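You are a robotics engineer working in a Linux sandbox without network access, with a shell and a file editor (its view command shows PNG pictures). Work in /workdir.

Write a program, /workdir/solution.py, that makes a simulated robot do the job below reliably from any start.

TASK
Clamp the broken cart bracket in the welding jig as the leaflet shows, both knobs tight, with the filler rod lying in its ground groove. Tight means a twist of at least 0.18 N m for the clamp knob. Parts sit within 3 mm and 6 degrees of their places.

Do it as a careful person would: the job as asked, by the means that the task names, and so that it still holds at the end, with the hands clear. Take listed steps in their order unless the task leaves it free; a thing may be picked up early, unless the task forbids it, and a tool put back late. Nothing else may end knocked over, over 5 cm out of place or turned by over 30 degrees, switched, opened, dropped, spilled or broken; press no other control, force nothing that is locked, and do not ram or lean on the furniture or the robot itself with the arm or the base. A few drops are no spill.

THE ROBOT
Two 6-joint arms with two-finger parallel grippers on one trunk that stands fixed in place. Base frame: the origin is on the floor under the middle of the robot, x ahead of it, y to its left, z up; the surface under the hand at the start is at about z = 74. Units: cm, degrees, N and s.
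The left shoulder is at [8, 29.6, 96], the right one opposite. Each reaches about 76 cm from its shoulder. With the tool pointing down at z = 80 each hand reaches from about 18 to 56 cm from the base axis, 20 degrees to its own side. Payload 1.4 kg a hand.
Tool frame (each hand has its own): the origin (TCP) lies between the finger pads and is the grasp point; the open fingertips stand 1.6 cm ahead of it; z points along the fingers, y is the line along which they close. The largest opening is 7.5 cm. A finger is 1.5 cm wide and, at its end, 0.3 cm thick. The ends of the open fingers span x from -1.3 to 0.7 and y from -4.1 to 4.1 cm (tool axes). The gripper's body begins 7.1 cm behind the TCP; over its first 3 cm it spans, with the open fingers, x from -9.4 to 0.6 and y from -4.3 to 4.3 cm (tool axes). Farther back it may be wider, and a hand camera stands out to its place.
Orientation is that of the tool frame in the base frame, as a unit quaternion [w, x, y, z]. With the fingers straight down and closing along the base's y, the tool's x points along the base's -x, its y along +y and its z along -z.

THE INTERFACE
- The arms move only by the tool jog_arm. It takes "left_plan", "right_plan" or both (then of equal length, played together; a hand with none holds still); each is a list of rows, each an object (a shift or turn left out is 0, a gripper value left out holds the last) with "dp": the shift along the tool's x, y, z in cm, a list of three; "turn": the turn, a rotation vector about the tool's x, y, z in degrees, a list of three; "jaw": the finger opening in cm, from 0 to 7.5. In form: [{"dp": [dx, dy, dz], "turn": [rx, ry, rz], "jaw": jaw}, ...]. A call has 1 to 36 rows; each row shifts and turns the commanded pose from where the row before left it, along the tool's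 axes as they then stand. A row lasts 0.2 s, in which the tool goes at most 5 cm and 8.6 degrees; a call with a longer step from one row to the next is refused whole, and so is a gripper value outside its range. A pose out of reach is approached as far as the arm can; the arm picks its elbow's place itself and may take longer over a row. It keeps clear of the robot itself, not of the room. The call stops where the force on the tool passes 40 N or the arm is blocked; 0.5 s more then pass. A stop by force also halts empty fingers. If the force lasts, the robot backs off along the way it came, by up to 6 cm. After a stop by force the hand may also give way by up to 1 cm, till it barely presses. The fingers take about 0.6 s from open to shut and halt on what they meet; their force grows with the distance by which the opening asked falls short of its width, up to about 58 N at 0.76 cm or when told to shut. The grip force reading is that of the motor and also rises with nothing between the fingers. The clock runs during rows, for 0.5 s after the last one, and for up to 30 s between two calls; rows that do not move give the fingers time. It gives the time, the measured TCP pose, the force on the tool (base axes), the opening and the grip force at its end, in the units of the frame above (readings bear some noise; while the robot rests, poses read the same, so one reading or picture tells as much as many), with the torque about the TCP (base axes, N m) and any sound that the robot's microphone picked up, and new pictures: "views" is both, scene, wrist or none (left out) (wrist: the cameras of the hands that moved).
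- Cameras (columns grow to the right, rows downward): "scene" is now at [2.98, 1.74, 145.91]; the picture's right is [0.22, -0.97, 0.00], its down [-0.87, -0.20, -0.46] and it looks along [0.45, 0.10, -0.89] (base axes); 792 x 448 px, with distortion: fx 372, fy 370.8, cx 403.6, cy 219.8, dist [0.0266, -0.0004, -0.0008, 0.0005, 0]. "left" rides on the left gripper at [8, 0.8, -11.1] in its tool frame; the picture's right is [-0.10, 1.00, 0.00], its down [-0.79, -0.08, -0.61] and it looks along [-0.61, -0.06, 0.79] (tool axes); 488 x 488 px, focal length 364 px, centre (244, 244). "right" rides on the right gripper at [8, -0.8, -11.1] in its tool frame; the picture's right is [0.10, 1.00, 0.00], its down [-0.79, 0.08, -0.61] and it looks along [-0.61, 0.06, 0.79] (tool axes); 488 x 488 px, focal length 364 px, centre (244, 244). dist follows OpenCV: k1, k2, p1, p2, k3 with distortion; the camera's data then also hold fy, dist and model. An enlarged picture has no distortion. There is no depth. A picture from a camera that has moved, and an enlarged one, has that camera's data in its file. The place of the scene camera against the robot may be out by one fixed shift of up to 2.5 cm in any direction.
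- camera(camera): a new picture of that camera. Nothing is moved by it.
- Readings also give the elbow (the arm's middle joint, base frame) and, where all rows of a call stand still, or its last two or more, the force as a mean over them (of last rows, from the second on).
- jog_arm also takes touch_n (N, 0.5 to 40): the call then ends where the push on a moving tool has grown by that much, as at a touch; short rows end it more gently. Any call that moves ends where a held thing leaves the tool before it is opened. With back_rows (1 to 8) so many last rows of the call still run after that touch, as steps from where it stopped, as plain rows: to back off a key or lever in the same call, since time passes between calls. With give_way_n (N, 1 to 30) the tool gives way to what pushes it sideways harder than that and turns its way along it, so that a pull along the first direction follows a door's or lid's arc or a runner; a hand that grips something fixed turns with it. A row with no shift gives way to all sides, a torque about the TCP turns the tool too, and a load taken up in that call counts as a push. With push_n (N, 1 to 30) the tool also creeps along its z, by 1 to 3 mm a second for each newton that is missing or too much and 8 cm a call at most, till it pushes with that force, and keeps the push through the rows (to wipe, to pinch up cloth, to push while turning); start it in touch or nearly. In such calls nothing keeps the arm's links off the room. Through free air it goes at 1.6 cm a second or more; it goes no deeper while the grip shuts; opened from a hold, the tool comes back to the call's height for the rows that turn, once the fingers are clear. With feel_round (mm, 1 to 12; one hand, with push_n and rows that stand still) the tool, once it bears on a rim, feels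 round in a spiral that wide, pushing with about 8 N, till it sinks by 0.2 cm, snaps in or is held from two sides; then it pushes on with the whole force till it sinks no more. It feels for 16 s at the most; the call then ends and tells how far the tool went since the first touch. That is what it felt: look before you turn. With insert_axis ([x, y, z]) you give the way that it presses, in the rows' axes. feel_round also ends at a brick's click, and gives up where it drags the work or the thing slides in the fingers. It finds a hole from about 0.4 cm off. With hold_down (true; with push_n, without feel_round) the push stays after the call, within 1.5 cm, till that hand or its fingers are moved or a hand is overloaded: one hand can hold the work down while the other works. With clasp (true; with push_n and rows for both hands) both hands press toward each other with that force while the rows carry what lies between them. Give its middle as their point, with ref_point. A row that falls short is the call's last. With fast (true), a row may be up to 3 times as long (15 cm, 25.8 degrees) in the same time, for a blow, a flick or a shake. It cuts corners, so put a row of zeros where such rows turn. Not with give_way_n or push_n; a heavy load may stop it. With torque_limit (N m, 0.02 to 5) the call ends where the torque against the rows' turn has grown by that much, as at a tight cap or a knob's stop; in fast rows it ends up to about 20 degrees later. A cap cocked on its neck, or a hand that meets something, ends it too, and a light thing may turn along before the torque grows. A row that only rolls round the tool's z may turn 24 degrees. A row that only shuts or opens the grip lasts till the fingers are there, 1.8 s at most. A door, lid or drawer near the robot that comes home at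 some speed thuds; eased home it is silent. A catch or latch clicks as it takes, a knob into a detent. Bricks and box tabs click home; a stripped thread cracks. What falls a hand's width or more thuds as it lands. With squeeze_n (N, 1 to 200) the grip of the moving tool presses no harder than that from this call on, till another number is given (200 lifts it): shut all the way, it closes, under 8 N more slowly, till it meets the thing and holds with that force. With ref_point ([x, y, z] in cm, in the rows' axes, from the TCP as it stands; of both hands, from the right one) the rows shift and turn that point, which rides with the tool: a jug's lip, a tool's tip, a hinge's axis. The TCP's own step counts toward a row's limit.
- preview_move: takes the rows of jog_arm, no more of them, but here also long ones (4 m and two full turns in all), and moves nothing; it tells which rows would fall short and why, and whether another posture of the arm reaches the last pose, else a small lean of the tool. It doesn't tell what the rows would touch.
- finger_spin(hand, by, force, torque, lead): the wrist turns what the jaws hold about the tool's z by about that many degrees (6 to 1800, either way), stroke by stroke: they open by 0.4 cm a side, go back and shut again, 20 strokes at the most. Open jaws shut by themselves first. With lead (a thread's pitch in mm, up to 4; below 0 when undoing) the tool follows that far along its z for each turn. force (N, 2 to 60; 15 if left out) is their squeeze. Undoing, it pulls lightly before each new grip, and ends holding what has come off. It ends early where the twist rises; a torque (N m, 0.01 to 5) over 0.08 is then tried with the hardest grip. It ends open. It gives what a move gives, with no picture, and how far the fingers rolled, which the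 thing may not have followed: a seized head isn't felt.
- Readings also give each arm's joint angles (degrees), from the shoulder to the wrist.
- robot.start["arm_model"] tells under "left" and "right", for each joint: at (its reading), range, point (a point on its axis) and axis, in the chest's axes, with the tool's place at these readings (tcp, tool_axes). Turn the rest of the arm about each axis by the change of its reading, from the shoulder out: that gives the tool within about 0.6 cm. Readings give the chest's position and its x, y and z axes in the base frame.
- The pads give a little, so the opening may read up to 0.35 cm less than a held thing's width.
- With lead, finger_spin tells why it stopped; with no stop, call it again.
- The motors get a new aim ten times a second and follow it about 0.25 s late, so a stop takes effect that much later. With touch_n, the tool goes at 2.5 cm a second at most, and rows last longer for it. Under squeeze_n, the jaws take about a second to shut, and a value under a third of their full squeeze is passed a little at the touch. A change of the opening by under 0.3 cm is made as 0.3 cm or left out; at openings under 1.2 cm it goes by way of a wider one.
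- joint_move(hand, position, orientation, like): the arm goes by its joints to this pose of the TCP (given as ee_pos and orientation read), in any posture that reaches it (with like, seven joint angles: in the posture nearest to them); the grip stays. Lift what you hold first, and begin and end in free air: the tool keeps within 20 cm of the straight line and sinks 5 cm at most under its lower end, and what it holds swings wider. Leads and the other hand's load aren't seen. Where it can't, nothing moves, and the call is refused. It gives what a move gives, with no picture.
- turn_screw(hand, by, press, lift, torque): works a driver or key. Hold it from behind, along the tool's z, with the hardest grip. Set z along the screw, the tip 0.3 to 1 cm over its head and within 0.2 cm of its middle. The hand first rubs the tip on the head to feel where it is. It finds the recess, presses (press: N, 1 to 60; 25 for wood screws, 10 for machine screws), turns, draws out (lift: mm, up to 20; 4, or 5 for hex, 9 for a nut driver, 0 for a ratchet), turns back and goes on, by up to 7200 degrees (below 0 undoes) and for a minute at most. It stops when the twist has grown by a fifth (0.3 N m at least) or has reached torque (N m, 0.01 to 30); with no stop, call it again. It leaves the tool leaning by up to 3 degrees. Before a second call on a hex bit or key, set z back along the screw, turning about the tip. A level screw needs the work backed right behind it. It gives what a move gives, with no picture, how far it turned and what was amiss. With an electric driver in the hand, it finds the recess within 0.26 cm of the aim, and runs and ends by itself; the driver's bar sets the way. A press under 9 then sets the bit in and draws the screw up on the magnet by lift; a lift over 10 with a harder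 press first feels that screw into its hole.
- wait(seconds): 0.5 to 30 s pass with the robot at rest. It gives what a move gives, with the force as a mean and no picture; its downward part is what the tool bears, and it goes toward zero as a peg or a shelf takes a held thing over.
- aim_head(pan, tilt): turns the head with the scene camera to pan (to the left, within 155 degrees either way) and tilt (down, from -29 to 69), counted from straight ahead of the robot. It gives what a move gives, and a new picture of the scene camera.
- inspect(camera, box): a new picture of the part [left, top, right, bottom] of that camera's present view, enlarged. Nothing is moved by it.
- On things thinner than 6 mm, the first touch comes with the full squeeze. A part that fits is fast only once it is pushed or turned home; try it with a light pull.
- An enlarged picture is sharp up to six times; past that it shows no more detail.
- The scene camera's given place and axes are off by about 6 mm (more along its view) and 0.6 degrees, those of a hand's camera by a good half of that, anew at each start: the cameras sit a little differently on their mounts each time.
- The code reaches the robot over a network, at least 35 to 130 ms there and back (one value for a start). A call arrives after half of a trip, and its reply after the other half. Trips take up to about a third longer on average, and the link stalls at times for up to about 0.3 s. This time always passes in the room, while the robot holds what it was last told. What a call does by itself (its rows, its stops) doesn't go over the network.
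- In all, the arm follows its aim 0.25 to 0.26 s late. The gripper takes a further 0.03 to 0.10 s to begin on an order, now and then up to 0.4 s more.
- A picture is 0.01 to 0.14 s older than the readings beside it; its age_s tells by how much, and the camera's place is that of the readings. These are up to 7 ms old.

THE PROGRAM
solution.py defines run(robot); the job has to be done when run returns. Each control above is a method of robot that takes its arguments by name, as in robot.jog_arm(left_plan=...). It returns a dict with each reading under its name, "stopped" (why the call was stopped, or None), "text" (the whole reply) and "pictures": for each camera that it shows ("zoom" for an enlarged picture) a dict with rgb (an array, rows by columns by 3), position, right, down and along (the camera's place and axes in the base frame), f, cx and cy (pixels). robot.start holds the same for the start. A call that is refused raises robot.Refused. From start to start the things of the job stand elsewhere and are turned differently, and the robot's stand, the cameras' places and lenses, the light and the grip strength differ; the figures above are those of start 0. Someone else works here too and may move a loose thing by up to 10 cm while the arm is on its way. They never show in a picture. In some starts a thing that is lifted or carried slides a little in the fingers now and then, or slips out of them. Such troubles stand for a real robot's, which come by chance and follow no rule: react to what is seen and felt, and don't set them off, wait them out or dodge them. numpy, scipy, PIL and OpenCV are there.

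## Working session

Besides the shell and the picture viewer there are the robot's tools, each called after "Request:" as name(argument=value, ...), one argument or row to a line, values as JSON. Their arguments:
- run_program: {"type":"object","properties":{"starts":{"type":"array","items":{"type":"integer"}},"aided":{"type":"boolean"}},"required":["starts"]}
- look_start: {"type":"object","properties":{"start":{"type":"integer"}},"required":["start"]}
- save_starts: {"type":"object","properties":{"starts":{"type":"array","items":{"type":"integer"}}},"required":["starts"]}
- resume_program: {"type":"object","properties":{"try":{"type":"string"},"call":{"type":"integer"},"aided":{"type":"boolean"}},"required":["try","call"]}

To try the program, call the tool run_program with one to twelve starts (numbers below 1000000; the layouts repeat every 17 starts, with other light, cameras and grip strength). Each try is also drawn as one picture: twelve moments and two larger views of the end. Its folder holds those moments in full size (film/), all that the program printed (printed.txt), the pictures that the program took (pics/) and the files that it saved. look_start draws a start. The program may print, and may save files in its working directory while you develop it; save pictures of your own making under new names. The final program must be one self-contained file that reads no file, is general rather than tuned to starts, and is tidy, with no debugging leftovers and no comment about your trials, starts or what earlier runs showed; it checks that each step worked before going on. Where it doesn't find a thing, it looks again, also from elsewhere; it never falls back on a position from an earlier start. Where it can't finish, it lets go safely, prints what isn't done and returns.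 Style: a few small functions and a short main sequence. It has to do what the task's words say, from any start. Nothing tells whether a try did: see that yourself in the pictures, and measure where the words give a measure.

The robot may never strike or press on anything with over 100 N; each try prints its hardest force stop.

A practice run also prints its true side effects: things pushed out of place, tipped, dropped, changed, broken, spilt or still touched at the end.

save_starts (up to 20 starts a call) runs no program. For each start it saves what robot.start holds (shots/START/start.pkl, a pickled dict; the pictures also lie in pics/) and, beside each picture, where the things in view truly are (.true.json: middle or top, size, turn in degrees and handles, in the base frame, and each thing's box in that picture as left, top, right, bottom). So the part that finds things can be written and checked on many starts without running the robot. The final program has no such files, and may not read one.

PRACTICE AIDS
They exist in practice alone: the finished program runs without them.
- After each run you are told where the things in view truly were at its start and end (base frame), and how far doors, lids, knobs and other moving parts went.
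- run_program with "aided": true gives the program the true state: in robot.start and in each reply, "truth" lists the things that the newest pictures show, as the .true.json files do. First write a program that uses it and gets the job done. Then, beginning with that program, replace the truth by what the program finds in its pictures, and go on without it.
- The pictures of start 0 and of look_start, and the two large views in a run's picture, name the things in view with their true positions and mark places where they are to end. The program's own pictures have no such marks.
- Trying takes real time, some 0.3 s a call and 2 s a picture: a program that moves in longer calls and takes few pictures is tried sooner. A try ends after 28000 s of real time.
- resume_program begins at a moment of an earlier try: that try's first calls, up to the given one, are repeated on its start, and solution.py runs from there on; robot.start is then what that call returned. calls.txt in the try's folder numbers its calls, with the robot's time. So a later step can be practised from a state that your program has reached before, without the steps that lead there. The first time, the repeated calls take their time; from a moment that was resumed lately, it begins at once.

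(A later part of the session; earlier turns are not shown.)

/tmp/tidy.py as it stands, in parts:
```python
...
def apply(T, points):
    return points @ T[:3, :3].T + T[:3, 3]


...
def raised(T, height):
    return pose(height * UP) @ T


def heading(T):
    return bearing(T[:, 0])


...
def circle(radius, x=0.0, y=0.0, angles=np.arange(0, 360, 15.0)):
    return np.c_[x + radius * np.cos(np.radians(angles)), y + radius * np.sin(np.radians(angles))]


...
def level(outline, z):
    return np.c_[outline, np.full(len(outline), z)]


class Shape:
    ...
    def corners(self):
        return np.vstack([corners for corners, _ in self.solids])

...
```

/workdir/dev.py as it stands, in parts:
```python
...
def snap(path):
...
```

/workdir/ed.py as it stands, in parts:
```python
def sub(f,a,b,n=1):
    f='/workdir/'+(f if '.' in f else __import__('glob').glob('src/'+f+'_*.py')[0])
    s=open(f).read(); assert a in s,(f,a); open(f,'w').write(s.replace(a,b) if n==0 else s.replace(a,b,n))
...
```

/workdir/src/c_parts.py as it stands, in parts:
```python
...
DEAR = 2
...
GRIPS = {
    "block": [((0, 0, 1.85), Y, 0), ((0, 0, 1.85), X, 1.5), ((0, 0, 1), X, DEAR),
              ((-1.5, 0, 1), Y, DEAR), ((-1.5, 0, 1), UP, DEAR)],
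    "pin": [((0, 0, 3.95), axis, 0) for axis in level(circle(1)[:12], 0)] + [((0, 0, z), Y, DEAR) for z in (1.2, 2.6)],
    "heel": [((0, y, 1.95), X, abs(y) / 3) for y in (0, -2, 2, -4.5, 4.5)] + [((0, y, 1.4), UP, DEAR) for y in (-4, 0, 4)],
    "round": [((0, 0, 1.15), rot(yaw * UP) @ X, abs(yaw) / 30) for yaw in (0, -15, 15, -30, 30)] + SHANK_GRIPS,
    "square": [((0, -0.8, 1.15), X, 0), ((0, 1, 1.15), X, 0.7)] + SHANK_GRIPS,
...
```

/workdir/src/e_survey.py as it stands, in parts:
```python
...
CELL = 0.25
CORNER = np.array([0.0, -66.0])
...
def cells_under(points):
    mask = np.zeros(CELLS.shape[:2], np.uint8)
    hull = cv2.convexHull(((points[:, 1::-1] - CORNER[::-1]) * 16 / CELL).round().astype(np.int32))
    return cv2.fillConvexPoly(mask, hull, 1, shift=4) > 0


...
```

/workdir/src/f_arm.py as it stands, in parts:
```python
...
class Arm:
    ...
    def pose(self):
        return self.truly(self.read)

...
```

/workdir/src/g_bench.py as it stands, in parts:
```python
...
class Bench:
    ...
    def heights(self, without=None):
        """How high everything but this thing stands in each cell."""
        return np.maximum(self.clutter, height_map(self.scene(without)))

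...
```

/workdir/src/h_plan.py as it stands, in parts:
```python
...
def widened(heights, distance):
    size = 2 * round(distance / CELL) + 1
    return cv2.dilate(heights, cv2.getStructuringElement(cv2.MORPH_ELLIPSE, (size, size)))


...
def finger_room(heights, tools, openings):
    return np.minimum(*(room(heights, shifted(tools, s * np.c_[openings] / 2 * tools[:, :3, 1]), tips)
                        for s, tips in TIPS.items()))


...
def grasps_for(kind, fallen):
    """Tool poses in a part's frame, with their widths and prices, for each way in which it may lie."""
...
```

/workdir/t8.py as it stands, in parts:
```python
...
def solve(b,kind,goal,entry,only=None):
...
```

```bash
cd /workdir; cat src/i_handle.py src/j_knob.py
```

```text
# ---------------------------------------------------------------- picking up and putting in

def locate(bench, arm, thing, expected, distance):
    """Where a thing shows from the hand, found by way of its holder if it is in one."""
    slot, shape = (thing.seat[1], bench.filled(thing.seat[0])) if thing.seat else (np.eye(4), thing.shape)
    view, turns = arm.look(), (-8, 0, 8) if distance > 1 else (0,)
    others = Shape() if thing.seat else bench.scene(thing).at(expected @ inv(thing.pose))
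    seen, score, _ = sweep(shape, expected @ inv(slot), view, spread([0.7, 0.7, 3], distance / 2), distance, turns, others)
    DBG('   locate', thing.kind, score, motion_between(expected, seen @ slot), view=view, shapes=[shape.at(seen)])
    if score < 0.3:
        raise Trouble(f"the {thing.kind} is not where it was")
    if thing.seat:
        seen, _, _ = fit(thing.shape, seen @ slot, [view], spread(1, 0.05), 0.2, thing.seat[0].shape.at(seen))
    return seen


def approach(bench, arm, thing, grasp, opening):
    """Bring the hand to a pose in a thing's frame, by sight. Gives the thing's pose."""
    seen = thing.pose
    above = apply(seen, thing.shape.corners())[:, 2].max() - apply(seen @ grasp, FINGERS[1].corners())[:, 2].min()
    travel(bench, arm, raised(seen @ grasp, above + 3), jaw=opening, rest=8)
    for distance, height in ((2.5, above + 0.7), (0.5, 0)):
        seen = locate(bench, arm, thing, seen, distance)
        arm.nudge(raised(seen @ grasp, height))
    if norm(motion_between(arm.pose, seen @ grasp)[3:]) > 0.15:
        arm.nudge(seen @ grasp)
    return seen


def pick(bench, move):
    arm, thing = move.arm, move.thing
    seen = approach(bench, arm, thing, move.start, move.opening)
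    off = motion_between(np.eye(4), inv(arm.pose) @ seen @ move.start)
    thing.hold = moved(np.eye(4), off * (0, 1, 0, 1, 0, 1)) @ inv(move.grasp)
    arm.grip(0)
    thing.seat = None
    DBG('   gripped', arm.opening, move.width, move.span, off, arm.force)
    if not max(move.width - 0.55, 0.2) < arm.opening < max(move.span, move.width) + 0.35:
        arm.grip(move.opening)
        raise Trouble(f"the fingers missed the {thing.kind}")
    arm.load = thing
    arm.nudge(raised(arm.pose, 3))


def push(bench, move):
    approach(bench, move.arm, move.thing, move.start, 0)
    move.arm.nudge(pose(1.2 * (move.end - move.thing.pose)[:3, 3]) @ move.arm.pose, pace=0.15)
    bench.record(move.thing, move.end)


def on_jig(bench, view, distance):
    """Put a picture's camera pose right by the jig in it. Gives whether the jig was seen."""
    seen, score, _ = sweep(bench.fixture(), bench.jig, view, spread(1.5, 1), distance)
    if score > 0.35:
        view.camera, view.slack = bench.jig @ inv(seen) @ view.camera, 0.05
    else: DBG('      NOT on jig', score, view=view, shapes=[bench.fixture().at(seen)])
    return score > 0.35


def sight_hand(bench, arm, distance=0.5):
    """The true pose of a hand over the jig, and the picture that shows it."""
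    view = arm.look()
    if arm.load:
        view.screen += arm.load.shape.at(arm.pose @ arm.load.hold)
    if not (on_jig(bench, view, distance) or on_jig(bench, view, 3)):
        raise Trouble("the hand does not see the jig")
    hand = view.camera @ inv(arm.mount)
    view.screen = (fingers(arm.opening) + PALM).at(hand)
    return hand, view


def measure(bench, arm):
    """Look at a held part over the jig from both hands, to learn its hold. Gives its true pose."""
    SNAP('measure', bench, arm)
    thing = arm.load
    hand, own = sight_hand(bench, arm, 1.5)
    expected, fixture = hand @ thing.hold, bench.fixture().at(bench.jig)
    far = bench.other(arm).look(expected[:3, 3] / 2 + bench.jig[:3, 3] / 2, 20)
    far.screen = own.screen + CAMERA_BOX.at(hand) + thing.shape.at(expected)
    views = [own, far] if on_jig(bench, far, 2.5) else [own]
    far.screen = own.screen + CAMERA_BOX.at(hand)
    seen, score = fuse(thing.shape, expected, views, spread(2.5, 0.35), 0.9, fixture)
    DBG('   measure', score, 'slid', motion_between(thing.hold, inv(hand) @ seen), 'hand', motion_between(arm.pose, hand), views=views, shapes=[fixture, thing.shape.at(seen)])
    if score < 0.4:
        raise Trouble(f"the {thing.kind} is not seen in the hand")
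    thing.hold = inv(hand) @ seen
    return seen


def held_pose(bench, arm):
    return sight_hand(bench, arm)[0] @ arm.load.hold


def line_up(bench, arm, target):
    """Bring a held part to a pose over the jig. Gives its true pose."""
    thing, seen = arm.load, measure(bench, arm)
    lever = 0.5 * norm(thing.shape.corners()[:, :2]).max()
    for k in range(8):
        miss = motion_between(seen, target)
        miss[2] *= PERIOD.get(thing.kind, 360) > 90
        off = norm(miss[3:5]) + lever * np.radians(abs(miss[2]))
        DBG('      miss', miss, off)
        if off < 0.05 + 0.01 * k and abs(miss[5]) < 0.25 and norm(miss[:2]) < 0.8:
            break
        gain = 1 if norm(miss[3:]) > 0.5 else np.r_[0.7, 0.7, 0.8, 0.8, 0.8, 0.4]
        arm.nudge(arm.pose @ thing.hold @ inv(seen) @ moved(seen, gain * miss) @ inv(thing.hold))
        seen = held_pose(bench, arm)
    return seen


def sink(arm, depth):
    """Lower the aim slowly. Gives by how much the hand stayed behind."""
    start = arm.pose
    if not arm.nudge(raised(start, -depth), start, pace=0.1):
        return np.inf
    DBG('      sink', depth, motion_between(start, arm.pose), arm.force, arm.moment)
    return depth - start[2, 3] + arm.pose[2, 3]


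def lower(arm, depth):
    """Sink in small steps, by that much or till the held part bears on something; then ease off."""
    steps, lag = max(int(np.ceil(depth / 0.6)), 1), 0
    for _ in range(steps):
        lag += sink(arm, depth / steps)
        if lag > 0.55:
            break
    if 0.4 < lag < np.inf:
        sink(arm, 0.2 - lag)


def corner_first(bench, arm, over):
    """Dip a corner of the block into the pocket, slide it against the walls and level it there."""
    def tipped(inset, height, share=1):
        corner = bench.jig @ pose(apply(inv(bench.jig) @ over, arm.load.shape.corners()).min(0))
        return corner @ pose((inset, inset, height), rot([9 * share, -5 * share, 0])) @ inv(corner) @ over

    seen = line_up(bench, arm, tipped(0.3, 0.3))
    dipped, cornered, sunk = (arm.pose @ arm.load.hold @ inv(seen) @ T @ inv(arm.load.hold)
                                  for T in (tipped(0.3, -0.35), tipped(-0.45, -0.35), tipped(-0.4, -0.8, 0)))
    for target, origin in ((dipped, None), (dipped, None), (cornered, dipped), (sunk, cornered)):
        arm.nudge(target, origin, pace=0.1)
        DBG('      corner', motion_between(target, arm.pose), arm.force)


def enter(bench, arm, goal, entry):
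    """Start a held part into its place, which it meets this far over the goal. Gives how far is left."""
    kind = arm.load.kind
    hover = pose((-9 * (kind == "rod"), 0, entry + 2.5)) @ goal    # the dark rod shows only before the bright plate
    travel(bench, arm, hover @ inv(arm.load.hold), rest=8)
    if kind == "block":
        corner_first(bench, arm, raised(goal, entry))
    else:
        seen = line_up(bench, arm, raised(goal, entry + 0.4))
        sink(arm, seen[2, 3] - goal[2, 3] - max(entry - 0.7, -0.25))
    seen = held_pose(bench, arm)
    DBG('      at', motion_between(raised(goal, entry), seen))
    return seen[2, 3] - goal[2, 3]


def place(bench, arm, goal, entry):
    """Put a held part into its place, and let go once it is seen to be well in."""
    for _ in range(3):
        depth = enter(bench, arm, goal, entry)
        if depth < max(entry - 0.25, 0.3):
            lower(arm, depth + 0.1)
            seen = held_pose(bench, arm)
            DBG('      down', motion_between(goal, seen))
            if seen[2, 3] - goal[2, 3] < max(entry / 2, 0.65):
                return arm.grip(arm.opening + 0.9)
    raise Trouble(f"the {arm.load.kind} does not go in")


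def put_down(bench, arm, spot):
    """Set a held thing on the table."""
    thing = arm.load
    travel(bench, arm, raised(spot, 2) @ inv(thing.hold), rest=6)
    view = arm.look()
    seen, score = fuse(thing.shape, arm.pose @ thing.hold, [view], spread(2.5, 0.35), 0.9)
    DBG('   put down', score, motion_between(thing.hold, inv(arm.pose) @ seen), view=view, shapes=[thing.shape.at(seen)])
    if score > 0.45:
        thing.hold = inv(arm.pose) @ seen
    spot = levelled(thing.kind, arm.pose @ thing.hold)
    spot = raised(spot, TABLE - apply(spot, thing.shape.corners())[:, 2].min())
    arm.nudge(raised(spot, 0.6) @ inv(thing.hold))
    lower(arm, (arm.pose @ thing.hold)[2, 3] - spot[2, 3] + 0.4)
    arm.grip(arm.opening + 1.5)
    bench.record(thing, spot)
# ---------------------------------------------------------------- the knobs

TIGHT = 0.33    # N m as read: twice what is asked, since the joints' friction shows in the reading


def swing(arm, seat, grasp, start, end, **options):
    """Turn the hand about the axis of a knob, following its thread."""
    angles = np.linspace(start, end, int(abs(end - start) / 7) + 2)[1:]
    aims = [arm.reading_for(seat @ flat(z=PITCH * angle / 360, yaw=angle) @ grasp) for angle in angles]
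    done = arm.follow([arm.aim, *path_between(arm.aim, aims[0], 1.4), *aims[1:]], **options)
    DBG('      swing', round(start), round(end), done, arm.force, arm.moment, arm.opening)
    return done


def start_thread(bench, arm, goal, entry):
    """Set a held knob on its stud and turn it, till it holds against a light pull."""
    for _ in range(3):
        enter(bench, arm, goal, entry)
        hold = arm.load.hold
        seat = flat(*(arm.truly(arm.aim) @ hold)[:3, 3], heading(arm.pose @ hold))
        swing(arm, seat, inv(hold), 0, -STROKE)
        if sink(arm, -1.1) < -0.68:
            sink(arm, 0.9)
            arm.grip(5)
            return swing(arm, seat, inv(hold), -STROKE, 0)
    raise Trouble("the knob does not take its thread")


def sight_knob(bench, arm, knob):
    """Measure how far a knob is screwed on. Gives its pose as the arm has to take it."""
    hand, view = sight_hand(bench, arm)
    seen, score, _ = fit(knob.shape, knob.pose, [view], spread([0.3, 0.3, 8], [0.02, 0.02, 0.2]), 0.3)
    DBG('   knob', score, motion_between(knob.pose, seen), seen[2, 3] - TABLE, view=view, shapes=[knob.shape.at(seen)])
    if score > 0.3:
        knob.pose = raised(knob.pose, seen[2, 3] - knob.pose[2, 3])
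    return arm.pose @ inv(hand) @ knob.pose


def turn_knob(arm, seat, grasp):
    """One stroke, in small steps from where the twist rises. Yields the twist after each of those."""
    if not swing(arm, seat, grasp, 0, -STROKE - 1, jaw=0, torque_limit=0.25):
        for angle in np.arange(heading(inv(seat) @ arm.pose @ inv(grasp)), 4 - STROKE, -6):
            swing(arm, seat, grasp, angle, angle - 6, rest=3)
            yield arm.moment[2]


def tighten(bench, arm, knob, grasp):
    """Screw a knob down until two readings have shown it tight."""
    tight = 0
    for stroke in range(50):
        if stroke % 5 == 0:
            seat = sight_knob(bench, arm, knob)
            arm.nudge(seat @ grasp)
            arm.aim = arm.reading_for(seat @ grasp)
        for twist in turn_knob(arm, seat, grasp):
            tight += twist > TIGHT
            if tight == 2:
                knob.pose = knob.pose @ flat(yaw=heading(inv(seat) @ arm.pose @ inv(grasp)))
                return arm.grip(5)
        swing(arm, seat, grasp, -STROKE, 0, jaw=5)
        seat, knob.pose = (raised(T, -PITCH * STROKE / 360) for T in (seat, knob.pose))
    raise Trouble("the knob does not get tight")
```

```bash
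cd /workdir; cat src/k_hunt.py src/l_main.py; cat dbg.py x8.py build.py final.py dev.py ed.py t31.py
```

```text
# ---------------------------------------------------------------- what has fallen or is missing

def close_views(bench, thing, place):
    """Pictures of a place: from the head, and from two sides from the nearer hand."""
    side = int(place[1] < 0)
    arm, planner, views = bench.arms[side], Planner(bench, thing), [bench.look(place, 20)]
    for turns in ((35, 15, 0), (-35, -15)):
        tools = np.array([arm.viewpoint(place, bearing(place - arm.base) + turn, tilt, 27)
                          for turn in turns for tilt in (15, -5, 30, -25, 45)])
        tools = tools[room(widened(bench.clutter, 4), tools, BODY) > 0]
        for T in tools[planner.costs(tools, np.zeros(len(tools)), 1)[side] < 5]:
            if confirmed(arm, T) and route(bench, arm, T):
                travel(bench, arm, T, jaw=7.5, rest=8)
                views.append(arm.look())
                break
    travel(bench, arm, arm.home)
    for view in views * int(norm(place - bench.jig[:3, 3]) < 16):
        on_jig(bench, view, 1.5)
    return views


def guesses(thing, shape, view, place, reach):
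    """Poses that explain a picture, for each way in which the thing may lie and for several heights."""
    eye = view.camera[:3, 3]
    for rest in rests(thing.kind):
        found = [T for _, T in search(shape.at(rest), 360, view, place[:2], reach)]
        for T in found[:1] + [T for T in found if abs(T - found[0]).max() > 0.7][:1]:
            sight = eye - T[:3, 3]
            yield from (pose(sight * height / sight[2]) @ T @ rest for height in (0, 1.5, 3, 4.5))


def examine(bench, thing, place, clues):
    """The merit and the pose of the best match for a thing that lies in any way near a place."""
    shape, scene, views = bench.filled(thing), bench.scene(thing), close_views(bench, thing, place)
    SNAP('examine', bench, thing, place, [(view.camera, view.screen) for view in views], big=True)
    heights, points = height_map(scene), surface(shape, 0.7)
    twins = [t.pose[:3, 3] for t in bench.things if t.seen and t.kind == thing.kind and t is not thing]

    def gaps(T):
        return np.subtract(*sample(heights, T[None], points))[0]

    def possible(T, slack):
        return (gaps(T).min() < slack and apply(T, points)[:, 2].min() > TABLE - slack
                and all(norm(T[:3, 3] - twin) > 1 for twin in twins))

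    def merit(T, score):
        cells = bench.table.covered_by(shape.at(T))
        return score + 0.2 if clues[cells].sum() > cells.sum() / 4 else score - (gaps(T) < -0.3).mean()

    starts = [T for view, reach in zip(views, (3, 6)) for T in guesses(thing, shape, view, place, reach)]
    starts += [thing.pose] * (thing.pose is not None)
    fits = [fuse(shape, T, views, spread([8, 8, 4], 1), 1.5, scene) for T in starts if possible(T, 1.2)]
    best, T = max(((merit(T, score), T) for T, score in fits if possible(T, 0.7)), key=lambda pair: pair[0], default=(0, None))
    if best:
        DBG('   examined', thing.kind, place, best, T[:3, 3], T[2, :3], gaps(T).min(), len(fits), views=views, shapes=[shape.at(T)])
        if norm(motion_between(T, levelled(thing.kind, T))[:3]) < 5:
            T = levelled(thing.kind, T)
        T = raised(T, -gaps(T).min() * (gaps(T).min() > -0.7))
    return best, T


def clues_to(bench, thing):
    """The cells in which a thing may show: what is unexplained or, once it has been seen, its place and what is new."""
    table = bench.table
    clues = ~table.bare & ~grown(table.covered_by(bench.scene(thing)), 0.4)
    if thing.sighting:
        T, colours = thing.sighting
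        clues = clues & table.changed(bench.first_colours) | table.changed(colours) | table.covered_by(thing.shape.at(T))
    hands = sum(((fingers(0) + fingers(7.5) + PALM).at(arm.home) for arm in bench.arms), Shape())
    return clues & cells_under(CELLS[table.bare]) & ~grown(table.covered_by(hands), 5)


def hunt(bench, thing):
    """Look closely at the clues to a thing, then where it was last, then at the jig."""
    last = (bench.jig if thing.pose is None else thing.pose @ pose(thing.shape.middle()))[:2, 3]
    clues = clues_to(bench, thing)
    spots = bench.table.spots(clues & ~bench.table.bare, 2, 0 if thing.sighting else 0.35)
    visited, best = [], (0.64, None)
    for place in sorted(spots, key=lambda spot: norm(spot - last))[:6] + [last, bench.jig[:2, 3]]:
        if best[0] < 0.78 and all(norm(place - other) > 3 for other in visited):
            visited.append(place)
            best = max(best, examine(bench, thing, np.r_[place, TABLE + 1], clues), key=lambda pair: pair[0])
    bench.record(thing, best[1])
    thing.examined, bench.clutter = True, bench.table.clutter(bench.taken())
# ---------------------------------------------------------------- the job

def withdraw(bench, arm):
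    arm.nudge(raised(arm.pose, 4))
    travel(bench, arm, arm.home, rest=4)


def in_place(thing, T, goal):
    period = PERIOD.get(thing.kind, 360)
    askew = abs((heading(T) - heading(goal) + period / 2) % period - period / 2) if period > 90 else 0
    return norm(T[:3, 3] - goal[:3, 3]) < 0.3 and T[2, 2] > np.cos(np.radians(5)) and askew < 5


def seated(bench, thing):
    """Whether a part shows in its place, to the head and to the hands."""
    SNAP('seated', bench, thing)
    middle, fixture = bench.jig[:3, 3] + 2 * UP, bench.fixture(thing).at(bench.jig)
    views = [eye.look(middle, 20) for eye in (bench, *bench.arms)]
    views = [view for view in views if on_jig(bench, view, 2.5)]
    seen, score, _ = fit(thing.shape, thing.pose, views, spread(2, 0.3), 0.5, fixture)
    DBG('SEATED', thing.kind, score, motion_between(thing.pose, seen), views=views, shapes=[fixture, thing.shape.at(seen)])
    return score > 0.5 and in_place(thing, seen, thing.pose)


def candidates(bench, kind):
    """The loose parts of a kind that are seen. One that has gone astray comes first."""
    bench.survey()
    things = [thing for thing in bench.things if thing.kind == kind and not thing.placed]
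    for thing in things:
        if thing.astray():
            hunt(bench, thing)
            if thing.seen:
                return [thing]
    for thing in things:
        if not any(thing.seen for thing in things) and not thing.astray():
            hunt(bench, thing.seat[0] if thing.seat else thing)
    if not any(thing.seen for thing in things):
        raise Trouble(f"no {kind} is to be seen")
    return [thing for thing in things if thing.seen]


def next_move(bench, things, goals, rise):
    """The best move with one of these things. One at the edge of reach is looked at closely first."""
    move = min((Planner(bench, thing).plan(goals, rise) for thing in things), key=lambda move: move.cost)
    thing = move.thing or things[0]
    if move.cost > 10 and not thing.examined and not thing.seat:
        hunt(bench, thing)
        move = Planner(bench, thing).plan(goals, rise) if thing.seen else Move(np.inf)
    if move.cost == np.inf:
        raise Trouble(f"the {thing.kind} is out of reach")
    return move


def advance(bench, kind, goal, entry):
    """Make the best next move for a step of the leaflet. Gives the move once the part is in its place."""
    things, goals = candidates(bench, kind), goal_poses(bench, kind, goal)
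    SNAP('plan', bench, kind, goal, entry, big=True)
    if kind != "knob" and in_place(things[0], things[0].pose, bench.jig @ goal):
        return Move(0, things[0])
    entry += TABLE - goals[0][2, 3]
    move = next_move(bench, things, goals, entry + 1.5)
    arm, thing = move.arm, move.thing
    if move.grasp is None:
        DBG('STEP push', arm.name, move.cost, tool_numbers(thing.pose @ move.start), move.end[:3, 3] - thing.pose[:3, 3])
        push(bench, move)
        return withdraw(bench, arm)
    DBG('STEP', kind, arm.name, move.cost, tool_numbers(thing.pose @ move.start), tool_numbers(move.end @ move.grasp), 'twist', norm(motion_between(move.start, move.grasp)[:3]), move.grasp[:3, 3], move.opening)
    thing.failed.append((arm, move.grasp))
    pick(bench, move)
    if not move.final:
        put_down(bench, arm, move.end)
    elif kind == "knob":
        start_thread(bench, arm, move.end, entry)
        thing.pose = move.end
        return move
    else:
        place(bench, arm, move.end, entry)
        thing.pose = bench.jig @ goal
    thing.failed.pop()
    withdraw(bench, arm)
    return move if move.final and seated(bench, thing) else None


def set_aside(bench, arm):
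    """Put what a hand holds on the nearest free spot, or else on what is under it."""
    planner, grasp = Planner(bench, arm.load), inv(arm.load.hold)
    spots = planner.spots(True)
    costs = planner.costs(spots @ grasp, np.full(len(spots), arm.opening), 3)[bench.arms.index(arm)]
    costs += 5 * (spots[:, 2, 2] < 0.9) + norm(spots[:, :3, 3] - arm.pose[:3, 3]) / 20
    for k in np.argsort(costs)[:20]:
        if costs[k] < np.inf and confirmed(arm, spots[k] @ grasp):
            return put_down(bench, arm, spots[k])
    lower(arm, arm.pose[2, 3] - TABLE)
    arm.load.pose = arm.pose @ arm.load.hold
    arm.grip(arm.opening + 1.5)


def clear_hands(bench):
    """Set down what a hand still holds, and bring both hands out of the way."""
    for arm, _ in itertools.product(bench.arms, range(3)):
        try:
            if arm.load:
                set_aside(bench, arm)
            if norm(motion_between(arm.pose, arm.home)[3:]) > 5:
                arm.grip(arm.opening + 1)
                withdraw(bench, arm)
        except (Trouble, bench.robot.Refused) as trouble:
            DBG('TROUBLE in clearing', trouble)
            continue


def bring_in(bench, kind, goal, entry):
    """Get a part into its place, with fresh tries where something goes wrong. Gives the last move."""
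    troubles = []
    for _ in range(14):
        try:
            move = advance(bench, kind, goal, entry)
            if move:
                return move
        except (Trouble, bench.robot.Refused) as trouble:
            DBG('TROUBLE', trouble)
            troubles.append(str(trouble))
            if len(troubles) > 5 or troubles.count(troubles[-1]) > 3:
                raise
            clear_hands(bench)
    raise Trouble(f"the {kind} does not get into its place")


def carry_out(bench, kind, goal, entry):
    move = bring_in(bench, kind, goal, entry)
    if kind == "knob":
        tighten(bench, move.arm, move.thing, move.grasp)
        withdraw(bench, move.arm)
    move.thing.placed, move.thing.pose = True, flat(*(bench.jig @ goal)[:3, 3], heading(move.thing.pose))


@logged
def run(robot):
    bench, steps = Bench(robot), list(STEPS)
    try:
        for arm in bench.arms:
            arm.move(arm.home, rest=4)
        bench.find_jig()
        for arm in bench.arms:
            calibrate(bench, arm)
        while steps:
            carry_out(bench, *steps[0])
            steps.pop(0)
        print("Done.")
    except (Trouble, robot.Refused) as trouble:
        clear_hands(bench)
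        print(f"Not done ({trouble}):", ", ".join(kind for kind, _, _ in steps))
import pickle, time, os, traceback
np.set_printoptions(precision=2, suppress=True, linewidth=200)
_N = [0]; _OUT = []; _ROBOT = [None]; _T0 = time.time()
def _draw(view, shapes, scale=1.5):
    im=cv2.resize(np.clip(view.image[:,:,::-1]*1.3,0,255).astype(np.uint8),None,fx=scale,fy=scale,interpolation=cv2.INTER_CUBIC)
    for i,s in enumerate(shapes):
        uv=view.pixels(view.visible(s,sum([x for x in shapes if x is not s],Shape()))[:,:3])
        for p in (uv+0.5)*scale-0.5: cv2.circle(im,tuple((p*16).round().astype(int).tolist()),8,[(0,255,0),(0,255,255),(255,0,255),(255,255,0)][i%4],-1,cv2.LINE_AA,4)
    return im
def DBG(*a, view=None, views=(), shapes=()):
    r=_ROBOT[0]
    line=f'[{len(r.log)-1} {time.time()-_T0:.0f}s] '+' '.join(f'{x:.2f}' if isinstance(x,(float,np.floating)) else str(x) for x in a)
    for v in ([view] if view is not None else views):
        _N[0]+=1; cv2.imwrite(f'd{_N[0]:03d}.jpg',_draw(v,shapes),[1,88]); line+=f' d{_N[0]:03d}'
    _OUT.append(line)
class Log:
    def __init__(s,robot):
        s.r=robot; s.Refused=robot.Refused; s.start=robot.start; s.log=[('start',{},s.strip(robot.start))]; s.spent={}; s.truth={}
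    def strip(s,r):
        return {k:({c:{a:b for a,b in p.items() if a!='rgb'} for c,p in v.items()} if k=='pictures' else v) for k,v in r.items()}
    def __getattr__(s,n):
        f=getattr(s.r,n)
        def g(**k):
            t=time.time(); r=f(**k); s.log.append((n,k,s.strip(r))); e=s.spent.setdefault(n,[0,0]); e[0]+=1; e[1]+=time.time()-t
            if r.get('stopped'): DBG('   stop',n,r['stopped'])
            return r
        return g
def logged(f):
    def run(robot):
        robot=_ROBOT[0]=Log(robot)
        try: f(robot)
        except Exception: DBG(traceback.format_exc()); print(traceback.format_exc()[-600:])
        finally:
            DBG('spent',{k:(v[0],round(v[1])) for k,v in robot.spent.items()})
            pickle.dump(robot.log,open('log.pkl','wb')); open('dbg.txt','w').write('\n'.join(_OUT)+'\n')
    return run
class _P(pickle.Pickler):
    def persistent_id(s,o):
        if isinstance(o,Log): return 'robot'
        if isinstance(o,type) and globals().get(o.__name__) is o and o.__module__==_P.__module__: return 'class:'+o.__name__
        if isinstance(o,Shape):
            for k,v in SHAPES.items():
                if v is o: return 'shape:'+k
        if isinstance(o,np.ndarray) and o.size>100000 and not (s.big and o.shape[:2]==CELLS.shape[:2]): return 'big'
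        if isinstance(o,list) and o and isinstance(o[0],np.ndarray) and o[0].size>100000: return 'big'
def SNAP(tag,*objects,big=False):
    n=len(_ROBOT[0].log)
    with open(f'snap_{n:04d}_{tag}.pkl','wb') as f:
        p=_P(f); p.big=big; p.dump(objects)
_follow, _carry_out, _DROP = Arm.follow, carry_out, {'n': -1, 'todo': 0}
_P_DROP = {'block': .45, 'pin': .4, 'heel': .45, 'round': .45, 'square': .45, 'strap': .35, 'knob': .45, 'rod': .7}
def carry_out(bench, kind, goal, entry):
    if 'rng' not in _DROP:
        _DROP['rng'] = np.random.default_rng(int(abs(bench.jig[:2, 3]).sum() * 1e5))
    _DROP['todo'] = _DROP['rng'].random() < _P_DROP[kind]
    _carry_out(bench, kind, goal, entry)
def follow(self, aims, rest=1, jaw=None, **options):
    if self.load and _DROP['todo'] and rest >= 6 and len(aims) > 6:
        _DROP['todo'] = False
        rng = _DROP['rng']
        r = int(rng.integers(1, 5) if rng.random() < 0.75 else rng.integers(1, min(len(aims) - 2, 28)))
        rows = rows_through([self.aim, *aims[:r + 2], *[aims[r + 1]] * 5])
        rows[r]['jaw'] = min(self.opening + 0.8, 7.5); rows[r + 3]['jaw'] = 0
        self.note(self.robot.jog_arm(**{self.name + '_plan': rows}))
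        self.aim, aims, rest = aims[r + 1], [], 3
    return _follow(self, aims, rest, jaw, **options)
Arm.follow = follow
import glob,sys
parts=[open(f).read().strip('\n') for f in sorted(glob.glob('src/[a-y]_*.py'))]
extra=[open(f).read() for f in sys.argv[1:]]
open('solution.py','w').write('\n\n\n'.join(parts[:1]+[open('dbg.py').read()]+parts[1:]+extra).rstrip('\n')+'\n')
import glob,re,sys
parts=[open(f).read().strip('\n') for f in sorted(glob.glob('src/[a-y]_*.py'))]
text='\n\n\n'.join(parts)+'\n'
lines=[l for l in text.split('\n') if not re.match(r'\s*(DBG\(|else: DBG\(|SNAP\(|@logged)',l)]
text='\n'.join(lines)
text=text.replace('''as trouble:
            continue''',''':
            continue''').replace('Refused) :','Refused):')
assert 'DBG' not in text and 'SNAP' not in text
open(sys.argv[1] if len(sys.argv)>1 else 'solution.py','w').write(text)
compile(text,'solution.py','exec')
print(len(lines),'lines; longest',max(map(len,lines)))
import pickle,glob,cv2,os,json,time,numpy as np
from mont import mont
np.set_printoptions(precision=2,suppress=True,linewidth=170)
def DBG(*a,**k): pass
def logged(f): return f
for _f in sorted(glob.glob('/workdir/src/[a-y]_*.py')): exec(compile(open(_f).read(),_f,'exec'))
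def load(run,rgb=True):
    L=pickle.load(open(f'runs/{run}/log.pkl','rb'))
    files={}
    for f in sorted(glob.glob(f'runs/{run}/pics/*.png'),key=lambda f:int(os.path.basename(f).split('_')[0])):
        files.setdefault(f.split('_')[-1][:-4],[]).append(f)
    for e in L:
        if not isinstance(e[2],dict): continue
        for c,p in e[2].get('pictures',{}).items():
            p['file']=files[c].pop(0)
            if rgb: p['rgb']=cv2.imread(p['file'])[:,:,::-1].copy()
    return L
def picfile(f): return {**json.load(open(f+'.json')),'rgb':cv2.imread(f+'.png')[:,:,::-1]}
NAME={'backing block':'block','heel bar':'heel','locating pin':'pin','round bracket half':'round','square bracket half':'square','clamp strap':'strap','filler rod':'rod','clamp knob':'knob','pin block':'pin block','rod rest':'rod rest'}
def true_pose(t):
    k=NAME[t['name']]; T=flat(*t['centre'][:2],t['foot_top_z'][0],t['yaw']+90+{'square':180,'knob':-18}.get(k,0))
    return k,T@pose({'round':[0,3.14,0],'square':[0,3.06,0],'strap':[0.36,0,0]}.get(k,[0,0,0]))
def draw(view,shapes,scale=2,others=None,crop=None):
    im=cv2.resize(np.clip(view.image[:,:,::-1]*1.3,0,255).astype(np.uint8),None,fx=scale,fy=scale,interpolation=cv2.INTER_CUBIC)
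    for i,s in enumerate(shapes):
        o=sum([x for x in shapes if x is not s],others or Shape())
        uv=view.pixels(view.visible(s,o)[:,:3])
        for p in (uv+0.5)*scale-0.5: cv2.circle(im,tuple((p*16).round().astype(int).tolist()),8,[(0,255,0),(0,255,255),(255,0,255),(255,255,0)][i%4],-1,cv2.LINE_AA,4)
    if crop is not None:
        c=(view.pixels(np.array(crop[0]))*scale).astype(int); r=int(crop[1]*view.scale(crop[0])*scale)
        im=cv2.getRectSubPix(im,(2*r,2*r),tuple(map(float,c)))
    return im
def plot(series,out='v/a.png',w=1300,h=170):
    ims=[]
    for ys in series:
        im=np.full((h,w,3),255,np.uint8); lo=min(np.min(y) for y in ys); hi=max(np.max(y) for y in ys)+1e-9
        for y,c in zip(ys,[(255,0,0),(0,0,255),(0,150,0),(0,0,0)]):
            p=np.c_[np.linspace(50,w-5,len(y)),h-8-(np.array(y)-lo)/(hi-lo)*(h-16)].astype(np.int32)
            cv2.polylines(im,[p],False,c,1,cv2.LINE_AA)
            for q in p: cv2.circle(im,tuple(q.tolist()),2,c,-1)
        cv2.putText(im,f'{hi:.2f}',(0,14),0,.45,0); cv2.putText(im,f'{lo:.2f}',(0,h-4),0,.45,0); im[-1]=0; ims.append(im)
    cv2.imwrite(out,np.vstack(ims))
def SNAP(*a,**k): pass
class Replay:
    Refused=RuntimeError
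    def __init__(s,L,n): s.L=L; s.n=n; s.start=L[0][2]
    def __getattr__(s,name):
        def g(**k):
            if name=='preview_move': return {'text':''}
            while s.L[s.n][0]=='preview_move': s.n+=1
            e=s.L[s.n]; s.n+=1; assert e[0]==name,(e[0],name)
            for p in e[2].get('pictures',{}).values(): p['rgb']=cv2.imread(p['file'])[:,:,::-1].copy()
            return e[2]
        return g
_LOGS={}
def snap(path):
    run=path.split('/')[1]
    if run not in _LOGS: _LOGS[run]=load(run,False)
    robot=Replay(_LOGS[run],int(os.path.basename(path).split('_')[1]))
    class U(pickle.Unpickler):
        def persistent_load(s,i): return robot if i=='robot' else globals()[i[6:]] if i.startswith('class:') else SHAPES[i[6:]] if i.startswith('shape:') else None
        def find_class(s,m,n): return globals()[n] if n in ('Bench','Arm','Thing','View','Shape','Overview') else super().find_class(m,n)
    out=U(open(path,'rb')).load()
    for a in out[0].arms: a.lens['rgb']=np.zeros((488,488,3),np.uint8)
    return out
def sub(f,a,b,n=1):
    f='/workdir/'+(f if '.' in f else __import__('glob').glob('src/'+f+'_*.py')[0])
    s=open(f).read(); assert a in s,(f,a); open(f,'w').write(s.replace(a,b) if n==0 else s.replace(a,b,n))
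def fn(f,name,new):
    """replace a top-level def / method by name"""
    import re
    f='/workdir/'+__import__('glob').glob('src/'+f+'_*.py')[0]
    s=open(f).read(); m=re.search(r'^( *)def '+name+r'\(',s,re.M); assert m,(f,name)
    ind=m.group(1); e=re.search(r'\n\n+(?= {0,%d}\S)'%len(ind),s[m.start():])
    end=m.start()+e.start() if e else len(s.rstrip('\n'))
    if new.strip(): open(f,'w').write(s[:m.start()]+new.strip('\n')+s[end:])
    else: open(f,'w').write(s[:m.start()]+s[end:].lstrip('\n'))
from t8 import *
f=[f for f in sorted(glob.glob('runs/030_start5/snap_*plan*'))][2]; print(f)
b,kind,goal,entry=snap(f); t=[t for t in b.things if t.kind=='pin' and not t.seat][0]; print(t.pose, b.jig[:3,3])
p=Planner(b,t); G,W,P=grasps_for('pin',True); tools=t.pose@G
ok=(tools[:,2,2]<-0.17)&(abs(tools[:,2,1])<0.45)
H=b.heights(t)
for d in (0,0.25):
  for op in (0.5,0.3):
    r=finger_room(widened(H,d),tools,W+op); print(d,op,ok.sum(),(ok&(r>-0.05)).sum(),[ (tool_numbers(T)[3:5],apply(g,PINCH)[2].round(1)) for T,g in zip(tools[ok&(r>-0.05)],G[ok&(r>-0.05)])][:8])
```

```bash
cd /workdir; cat t8.py; cat st.py; python3 t31.py; python3 st.py 030 | cut -c1-400
```

```text
from dev import *
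import sys,types
SRC={k:f'026_start{k}' for k in (0,1,2,3,7,8,9,10,11,13)}|{4:'023_start21',5:'023_start22',6:'023_start23',12:'023_start29',14:'023_start31',15:'023_start32',16:'023_start33'}
def world(k):
    b=snap(sorted(glob.glob(f'runs/{SRC[k]}/snap_*plan*'))[0])[0]
    if not hasattr(b,'table'):
        b.table=types.SimpleNamespace(bare=b.bare)
        for t in b.things: t.seen=t.pose is not None; t.failed=[]
        for a in b.arms: a.home=a.pose
    for t in b.things: t.doubtful=False
    return b
def solve(b,kind,goal,entry,only=None):
    s=''
    for n in range(5):
        goals=goal_poses(b,kind,goal)
        m=min((Planner(b,t).plan(goals,entry+1.5+TABLE-goals[0][2,3]) for t in b.things if t.kind==kind and not t.placed and only in (None,t)),key=lambda m:m.cost)
        if m.cost==np.inf: t=[t for t in b.things if t.kind==kind and not t.placed][0]; s+='INF>'; break
        t=m.thing
        if m.grasp is None: s+=f'PUSH{m.arm.name[0]}{(m.end-t.pose)[:2,3]}:{m.cost:.1f}>'; t.pose=m.end; continue
        tw=norm(motion_between(m.start,m.grasp)[:3]); a,e=tool_numbers(t.pose@m.start),tool_numbers(m.end@m.grasp)
        if m.cost>4 or not m.final or n: s+=f'{m.arm.name[0]}{a[4]:.0f}'+(f'/{e[4]:.0f}' if abs(e[4]-a[4])>3 else '')+(f'T{tw:.0f}' if tw>1 else '')+f':{m.cost:.1f}>'
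        t.pose=m.end; t.seat=None
        if m.final: break
    t.pose=b.jig@goal; t.placed=True
    return kind[:3]+' '+s[:-1]+' | ' if s else ''
if __name__=='__main__':
  for k in sorted(SRC)[int(sys.argv[1])::2]:
    b=world(k); t0=time.time()
    print(k,''.join(solve(b,*step) for step in STEPS),round(time.time()-t0),flush=True)
import sys,glob,re
for f in sorted(glob.glob(f'runs/{sys.argv[1]}_start*/dbg.txt'),key=lambda f:int(f.split('start')[1].split('/')[0])):
    out=[];cur=None
    for l in open(f):
        l=l.split('] ',1)[-1].strip()
        if l.startswith('STEP'): w=l.split(); out.append(f' {w[1][:3]}.{w[2][0]}')
        elif l.startswith('FETCH'): out.append(' FETCH')
        elif l.startswith('at '): out.append('+')
        elif l.startswith('put down'): out.append('v')
        elif l.startswith('TROUBLE'): out.append(f'!({l[8:].replace("the ","")})')
        elif l.startswith('DROP'): out.append('DROP')
        elif l.startswith('NOT on'): out.append('N')
        elif l.startswith('UNSEATED'): out.append('U')
        elif l.startswith('Traceback'): out.append('CRASH')
        elif l.startswith('stop') and 'torque grew' not in l: out.append('S')
    print(f.split('start')[1].split('/')[0]+':',''.join(out))
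runs/030_start5/snap_0121_plan.pkl
[[ 0.   -1.    0.02 47.55]
 [ 0.   -0.02 -1.    6.14]
 [ 1.    0.   -0.   76.17]
 [ 0.    0.    0.    1.  ]] [44.56  6.86 74.  ]
0 0.5 212 0 []
0 0.3 212 0 []
0.25 0.5 212 0 []
0.25 0.3 212 0 []
4:  blo.lDROP!(a part slipped out of fingers) blo.lSDROP!(a part slipped out of fingers) blo.l+ pin.l+ pin.l+ hee.r+SDROP!(a part slipped out of fingers) hee.l+ rou.l+ squ.rDROP!(a part slipped out of fingers) squ.rSDROP!(a part slipped out of fingers) squ.rSDROP!(a part slipped out of fingers) squ.r+ str.rDROP!(a part slipped out of fingers) str.r+ str.lDROP!(a part slipped out of fingers) str.lv
5:  blo.l+ pin.lDROP!(a part slipped out of fingers)!(pin is out of reach)S!(left arm did not get to where it should)S!(left arm did not get to where it should)!(pin is out of reach)!(pin is out of reach)
6:  blo.lDROP!(a part slipped out of fingers) blo.r+ pin.l+ pin.lDROP!(a part slipped out of fingers) pin.lv pin.l+ hee.r+ rou.lv rou.l+ squ.r+ str.r+ str.lDROP!(a part slipped out of fingers) str.lv str.r+ kno.rDROP!(a part slipped out of fingers) kno.lv!(knob is out of reach)!(knob is out of reach)!(knob is out of reach)!(knob is out of reach)
7:  blo.l+ pin.lv pin.r+ pin.lDROP!(a part slipped out of fingers)!(pin is out of reach) pin.lv pin.lv pin.l+ hee.rDROP!(a part slipped out of fingers) hee.r+ rou.lDROP!(a part slipped out of fingers) rou.l+ squ.rv squ.r+ str.l+ str.rDROP!(a part slipped out of fingers) str.r+ kno.r+ kno.r+ rod.r+
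9:  blo.lDROP!(a part slipped out of fingers) blo.r+ pin.r+ pin.l+ hee.rDROP!(a part slipped out of fingers) hee.r+ rou.lSDROP!(a part slipped out of fingers) rou.lSDROP!(a part slipped out of fingers) rou.lv rou.rv rou.l+ squ.r+ str.l+ str.lDROP!(a part slipped out of fingers) str.lv str.r+ kno.rDROP!(a part slipped out of fingers) kno.r+ kno.r+ rod.rDROP!(a part slipped out of fingers)!(rod is o
11:  blo.lDROP!(a part slipped out of fingers) blo.l+ pin.lDROP!(a part slipped out of fingers)!(pin is out of reach)!(pin is out of reach)!(pin is out of reach)!(pin is out of reach)
12:  blo.r+ pin.l+ pin.lDROP!(a part slipped out of fingers) pin.l+ hee.r+ rou.lDROP!(a part slipped out of fingers) rou.l!(round is not where it was) rou.lv rou.l+ squ.rDROP!(a part slipped out of fingers) squ.r+ str.lv str.r+ str.lSDROP!(a part slipped out of fingers) str.lv str.r+ kno.r+ kno.rDROP!(a part slipped out of fingers) kno.r!(knob is not where it was) kno.r+ rod.rDROP!(a part slipped 
14:  blo.lDROP!(a part slipped out of fingers) blo.l+ pin.l++ pin.lDROP!(a part slipped out of fingers) pin.l+ hee.rDROP!(a part slipped out of fingers) hee.r+ rou.l+ squ.rDROP!(a part slipped out of fingers) squ.r+ str.l+ str.r++ kno.r+ kno.r+ rod.rDROP!(a part slipped out of fingers) rod.r+
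15:  blo.l!(block is not where it was) blo.r+ pin.l+ pin.l+ hee.r+ rou.l+ squ.rDROP!(a part slipped out of fingers) squ.rv squ.r+ str.l+ str.r+ kno.r+ kno.rDROP!(a part slipped out of fingers) kno.r+ rod.rDROP!(a part slipped out of fingers)!(rod is out of reach) rod.r+
16:  blo.lDROP!(a part slipped out of fingers) blo.l+ pin.l+ pin.lDROP!(a part slipped out of fingers) pin.l+ hee.rDROP!(a part slipped out of fingers) hee.rv hee.rv hee.l+ rou.l+ squ.rDROP!(a part slipped out of fingers) squ.r+ str.lDROP!(a part slipped out of fingers) str.l++ str.lDROP!(a part slipped out of fingers) str.lv str.r+ kno.r+ kno.rDROP!(a part slipped out of fingers) kno.r+ rod.r!(fi
```

```bash
cd /workdir; cat > t31.py <<'E'
from t8 import *
f=[f for f in sorted(glob.glob('runs/030_start5/snap_*plan*'))][2]; print(f)
b,kind,goal,entry=snap(f); t=[t for t in b.things if t.kind=='pin' and not t.seat][0]; print(t.pose, b.jig[:3,3], heading(b.jig))
H=b.heights(t)
for z in (0.3,0.6,0.9,1.2,1.6,2.0,2.6,4,4.5,4.8,5.1):
  GRIPS['pin']=[((0,0,z),Y,2)]; grasps_for.cache_clear()
  G,W,P=grasps_for('pin',True)
  s=''
  for lift in (0,0.1,0.3):
    tools=raised(t.pose,lift)@G
    ok=(tools[:,2,2]<-0.17)&(abs(tools[:,2,1])<0.45)
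    for d in (0,0.25):
      r=finger_room(widened(H,d),tools,W+0.5); s+=f' {(ok&(r>-0.05)).sum()}'
    s+=' |'
  print(z,s)
im=np.clip((H-74)*40,0,255).astype(np.uint8); im[cells_under(apply(t.pose,t.shape.corners()))]=255
i,j=((t.pose[:2,3]-CORNER)/CELL).astype(int)
cv2.imwrite('v/a.png',cv2.resize(im[i-40:i+40,j-50:j+50],None,fx=6,fy=6,interpolation=0))
E
python3 t31.py
```

```text
runs/030_start5/snap_0121_plan.pkl
[[ 0.   -1.    0.02 47.55]
 [ 0.   -0.02 -1.    6.14]
 [ 1.    0.   -0.   76.17]
 [ 0.    0.    0.    1.  ]] [44.56  6.86 74.  ] -0.16731754550421984
0.3  0 0 | 0 0 | 6 0 |
0.6  0 0 | 0 0 | 5 0 |
0.9  0 0 | 0 0 | 6 0 |
1.2  0 0 | 0 0 | 5 0 |
1.6  4 0 | 7 0 | 12 3 |
2.0  7 0 | 9 1 | 11 1 |
2.6  0 0 | 0 0 | 0 0 |
4  0 0 | 0 0 | 0 0 |
4.5  0 0 | 0 0 | 0 0 |
4.8  7 0 | 7 0 | 16 0 |
5.1  16 9 | 16 9 | 25 18 |
```

View /workdir/v/a.png

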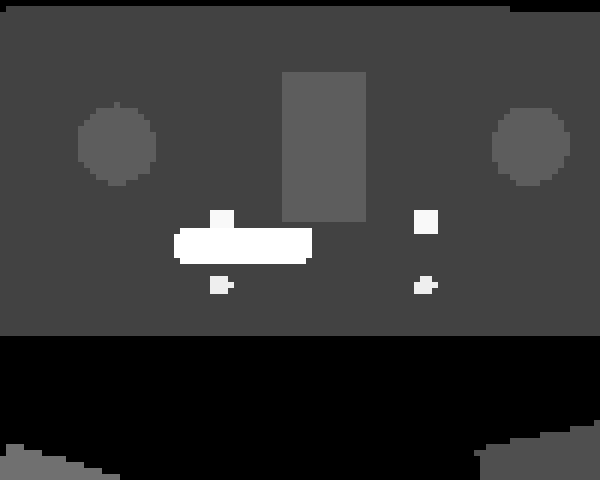

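```bash
cd /workdir; python3 - <<'E'
from ed import *
sub('c','''    "pin": [((0, 0, 3.95), axis, 0) for axis in level(circle(1)[:12], 0)] + [((0, 0, z), Y, DEAR) for z in (1.2, 2.6)],
''','''    "pin": [((0, 0, 3.95), axis, 0) for axis in level(circle(1)[:12], 0)]
           + [((0, 0, z), Y, DEAR + abs(z - 2.7) / 2) for z in (0.3, 1.2, 1.9, 2.7, 5.1)],
''')
E
cat > t32.py <<'E'
from t8 import *
f=[f for f in sorted(glob.glob('runs/030_start5/snap_*plan*'))][2]; print(f)
b,kind,goal,entry=snap(f); t=[t for t in b.things if t.kind=='pin' and not t.seat][0]
t0=time.time(); print(solve(b,kind,goal,entry,t),time.time()-t0)
E
python3 t32.py; python3 build.py x8.py; cp -r src old/src_run031
```

```text
runs/030_start5/snap_0121_plan.pkl
pin r50/-40:8.5>l20:0.0 |  25.583559036254883
```

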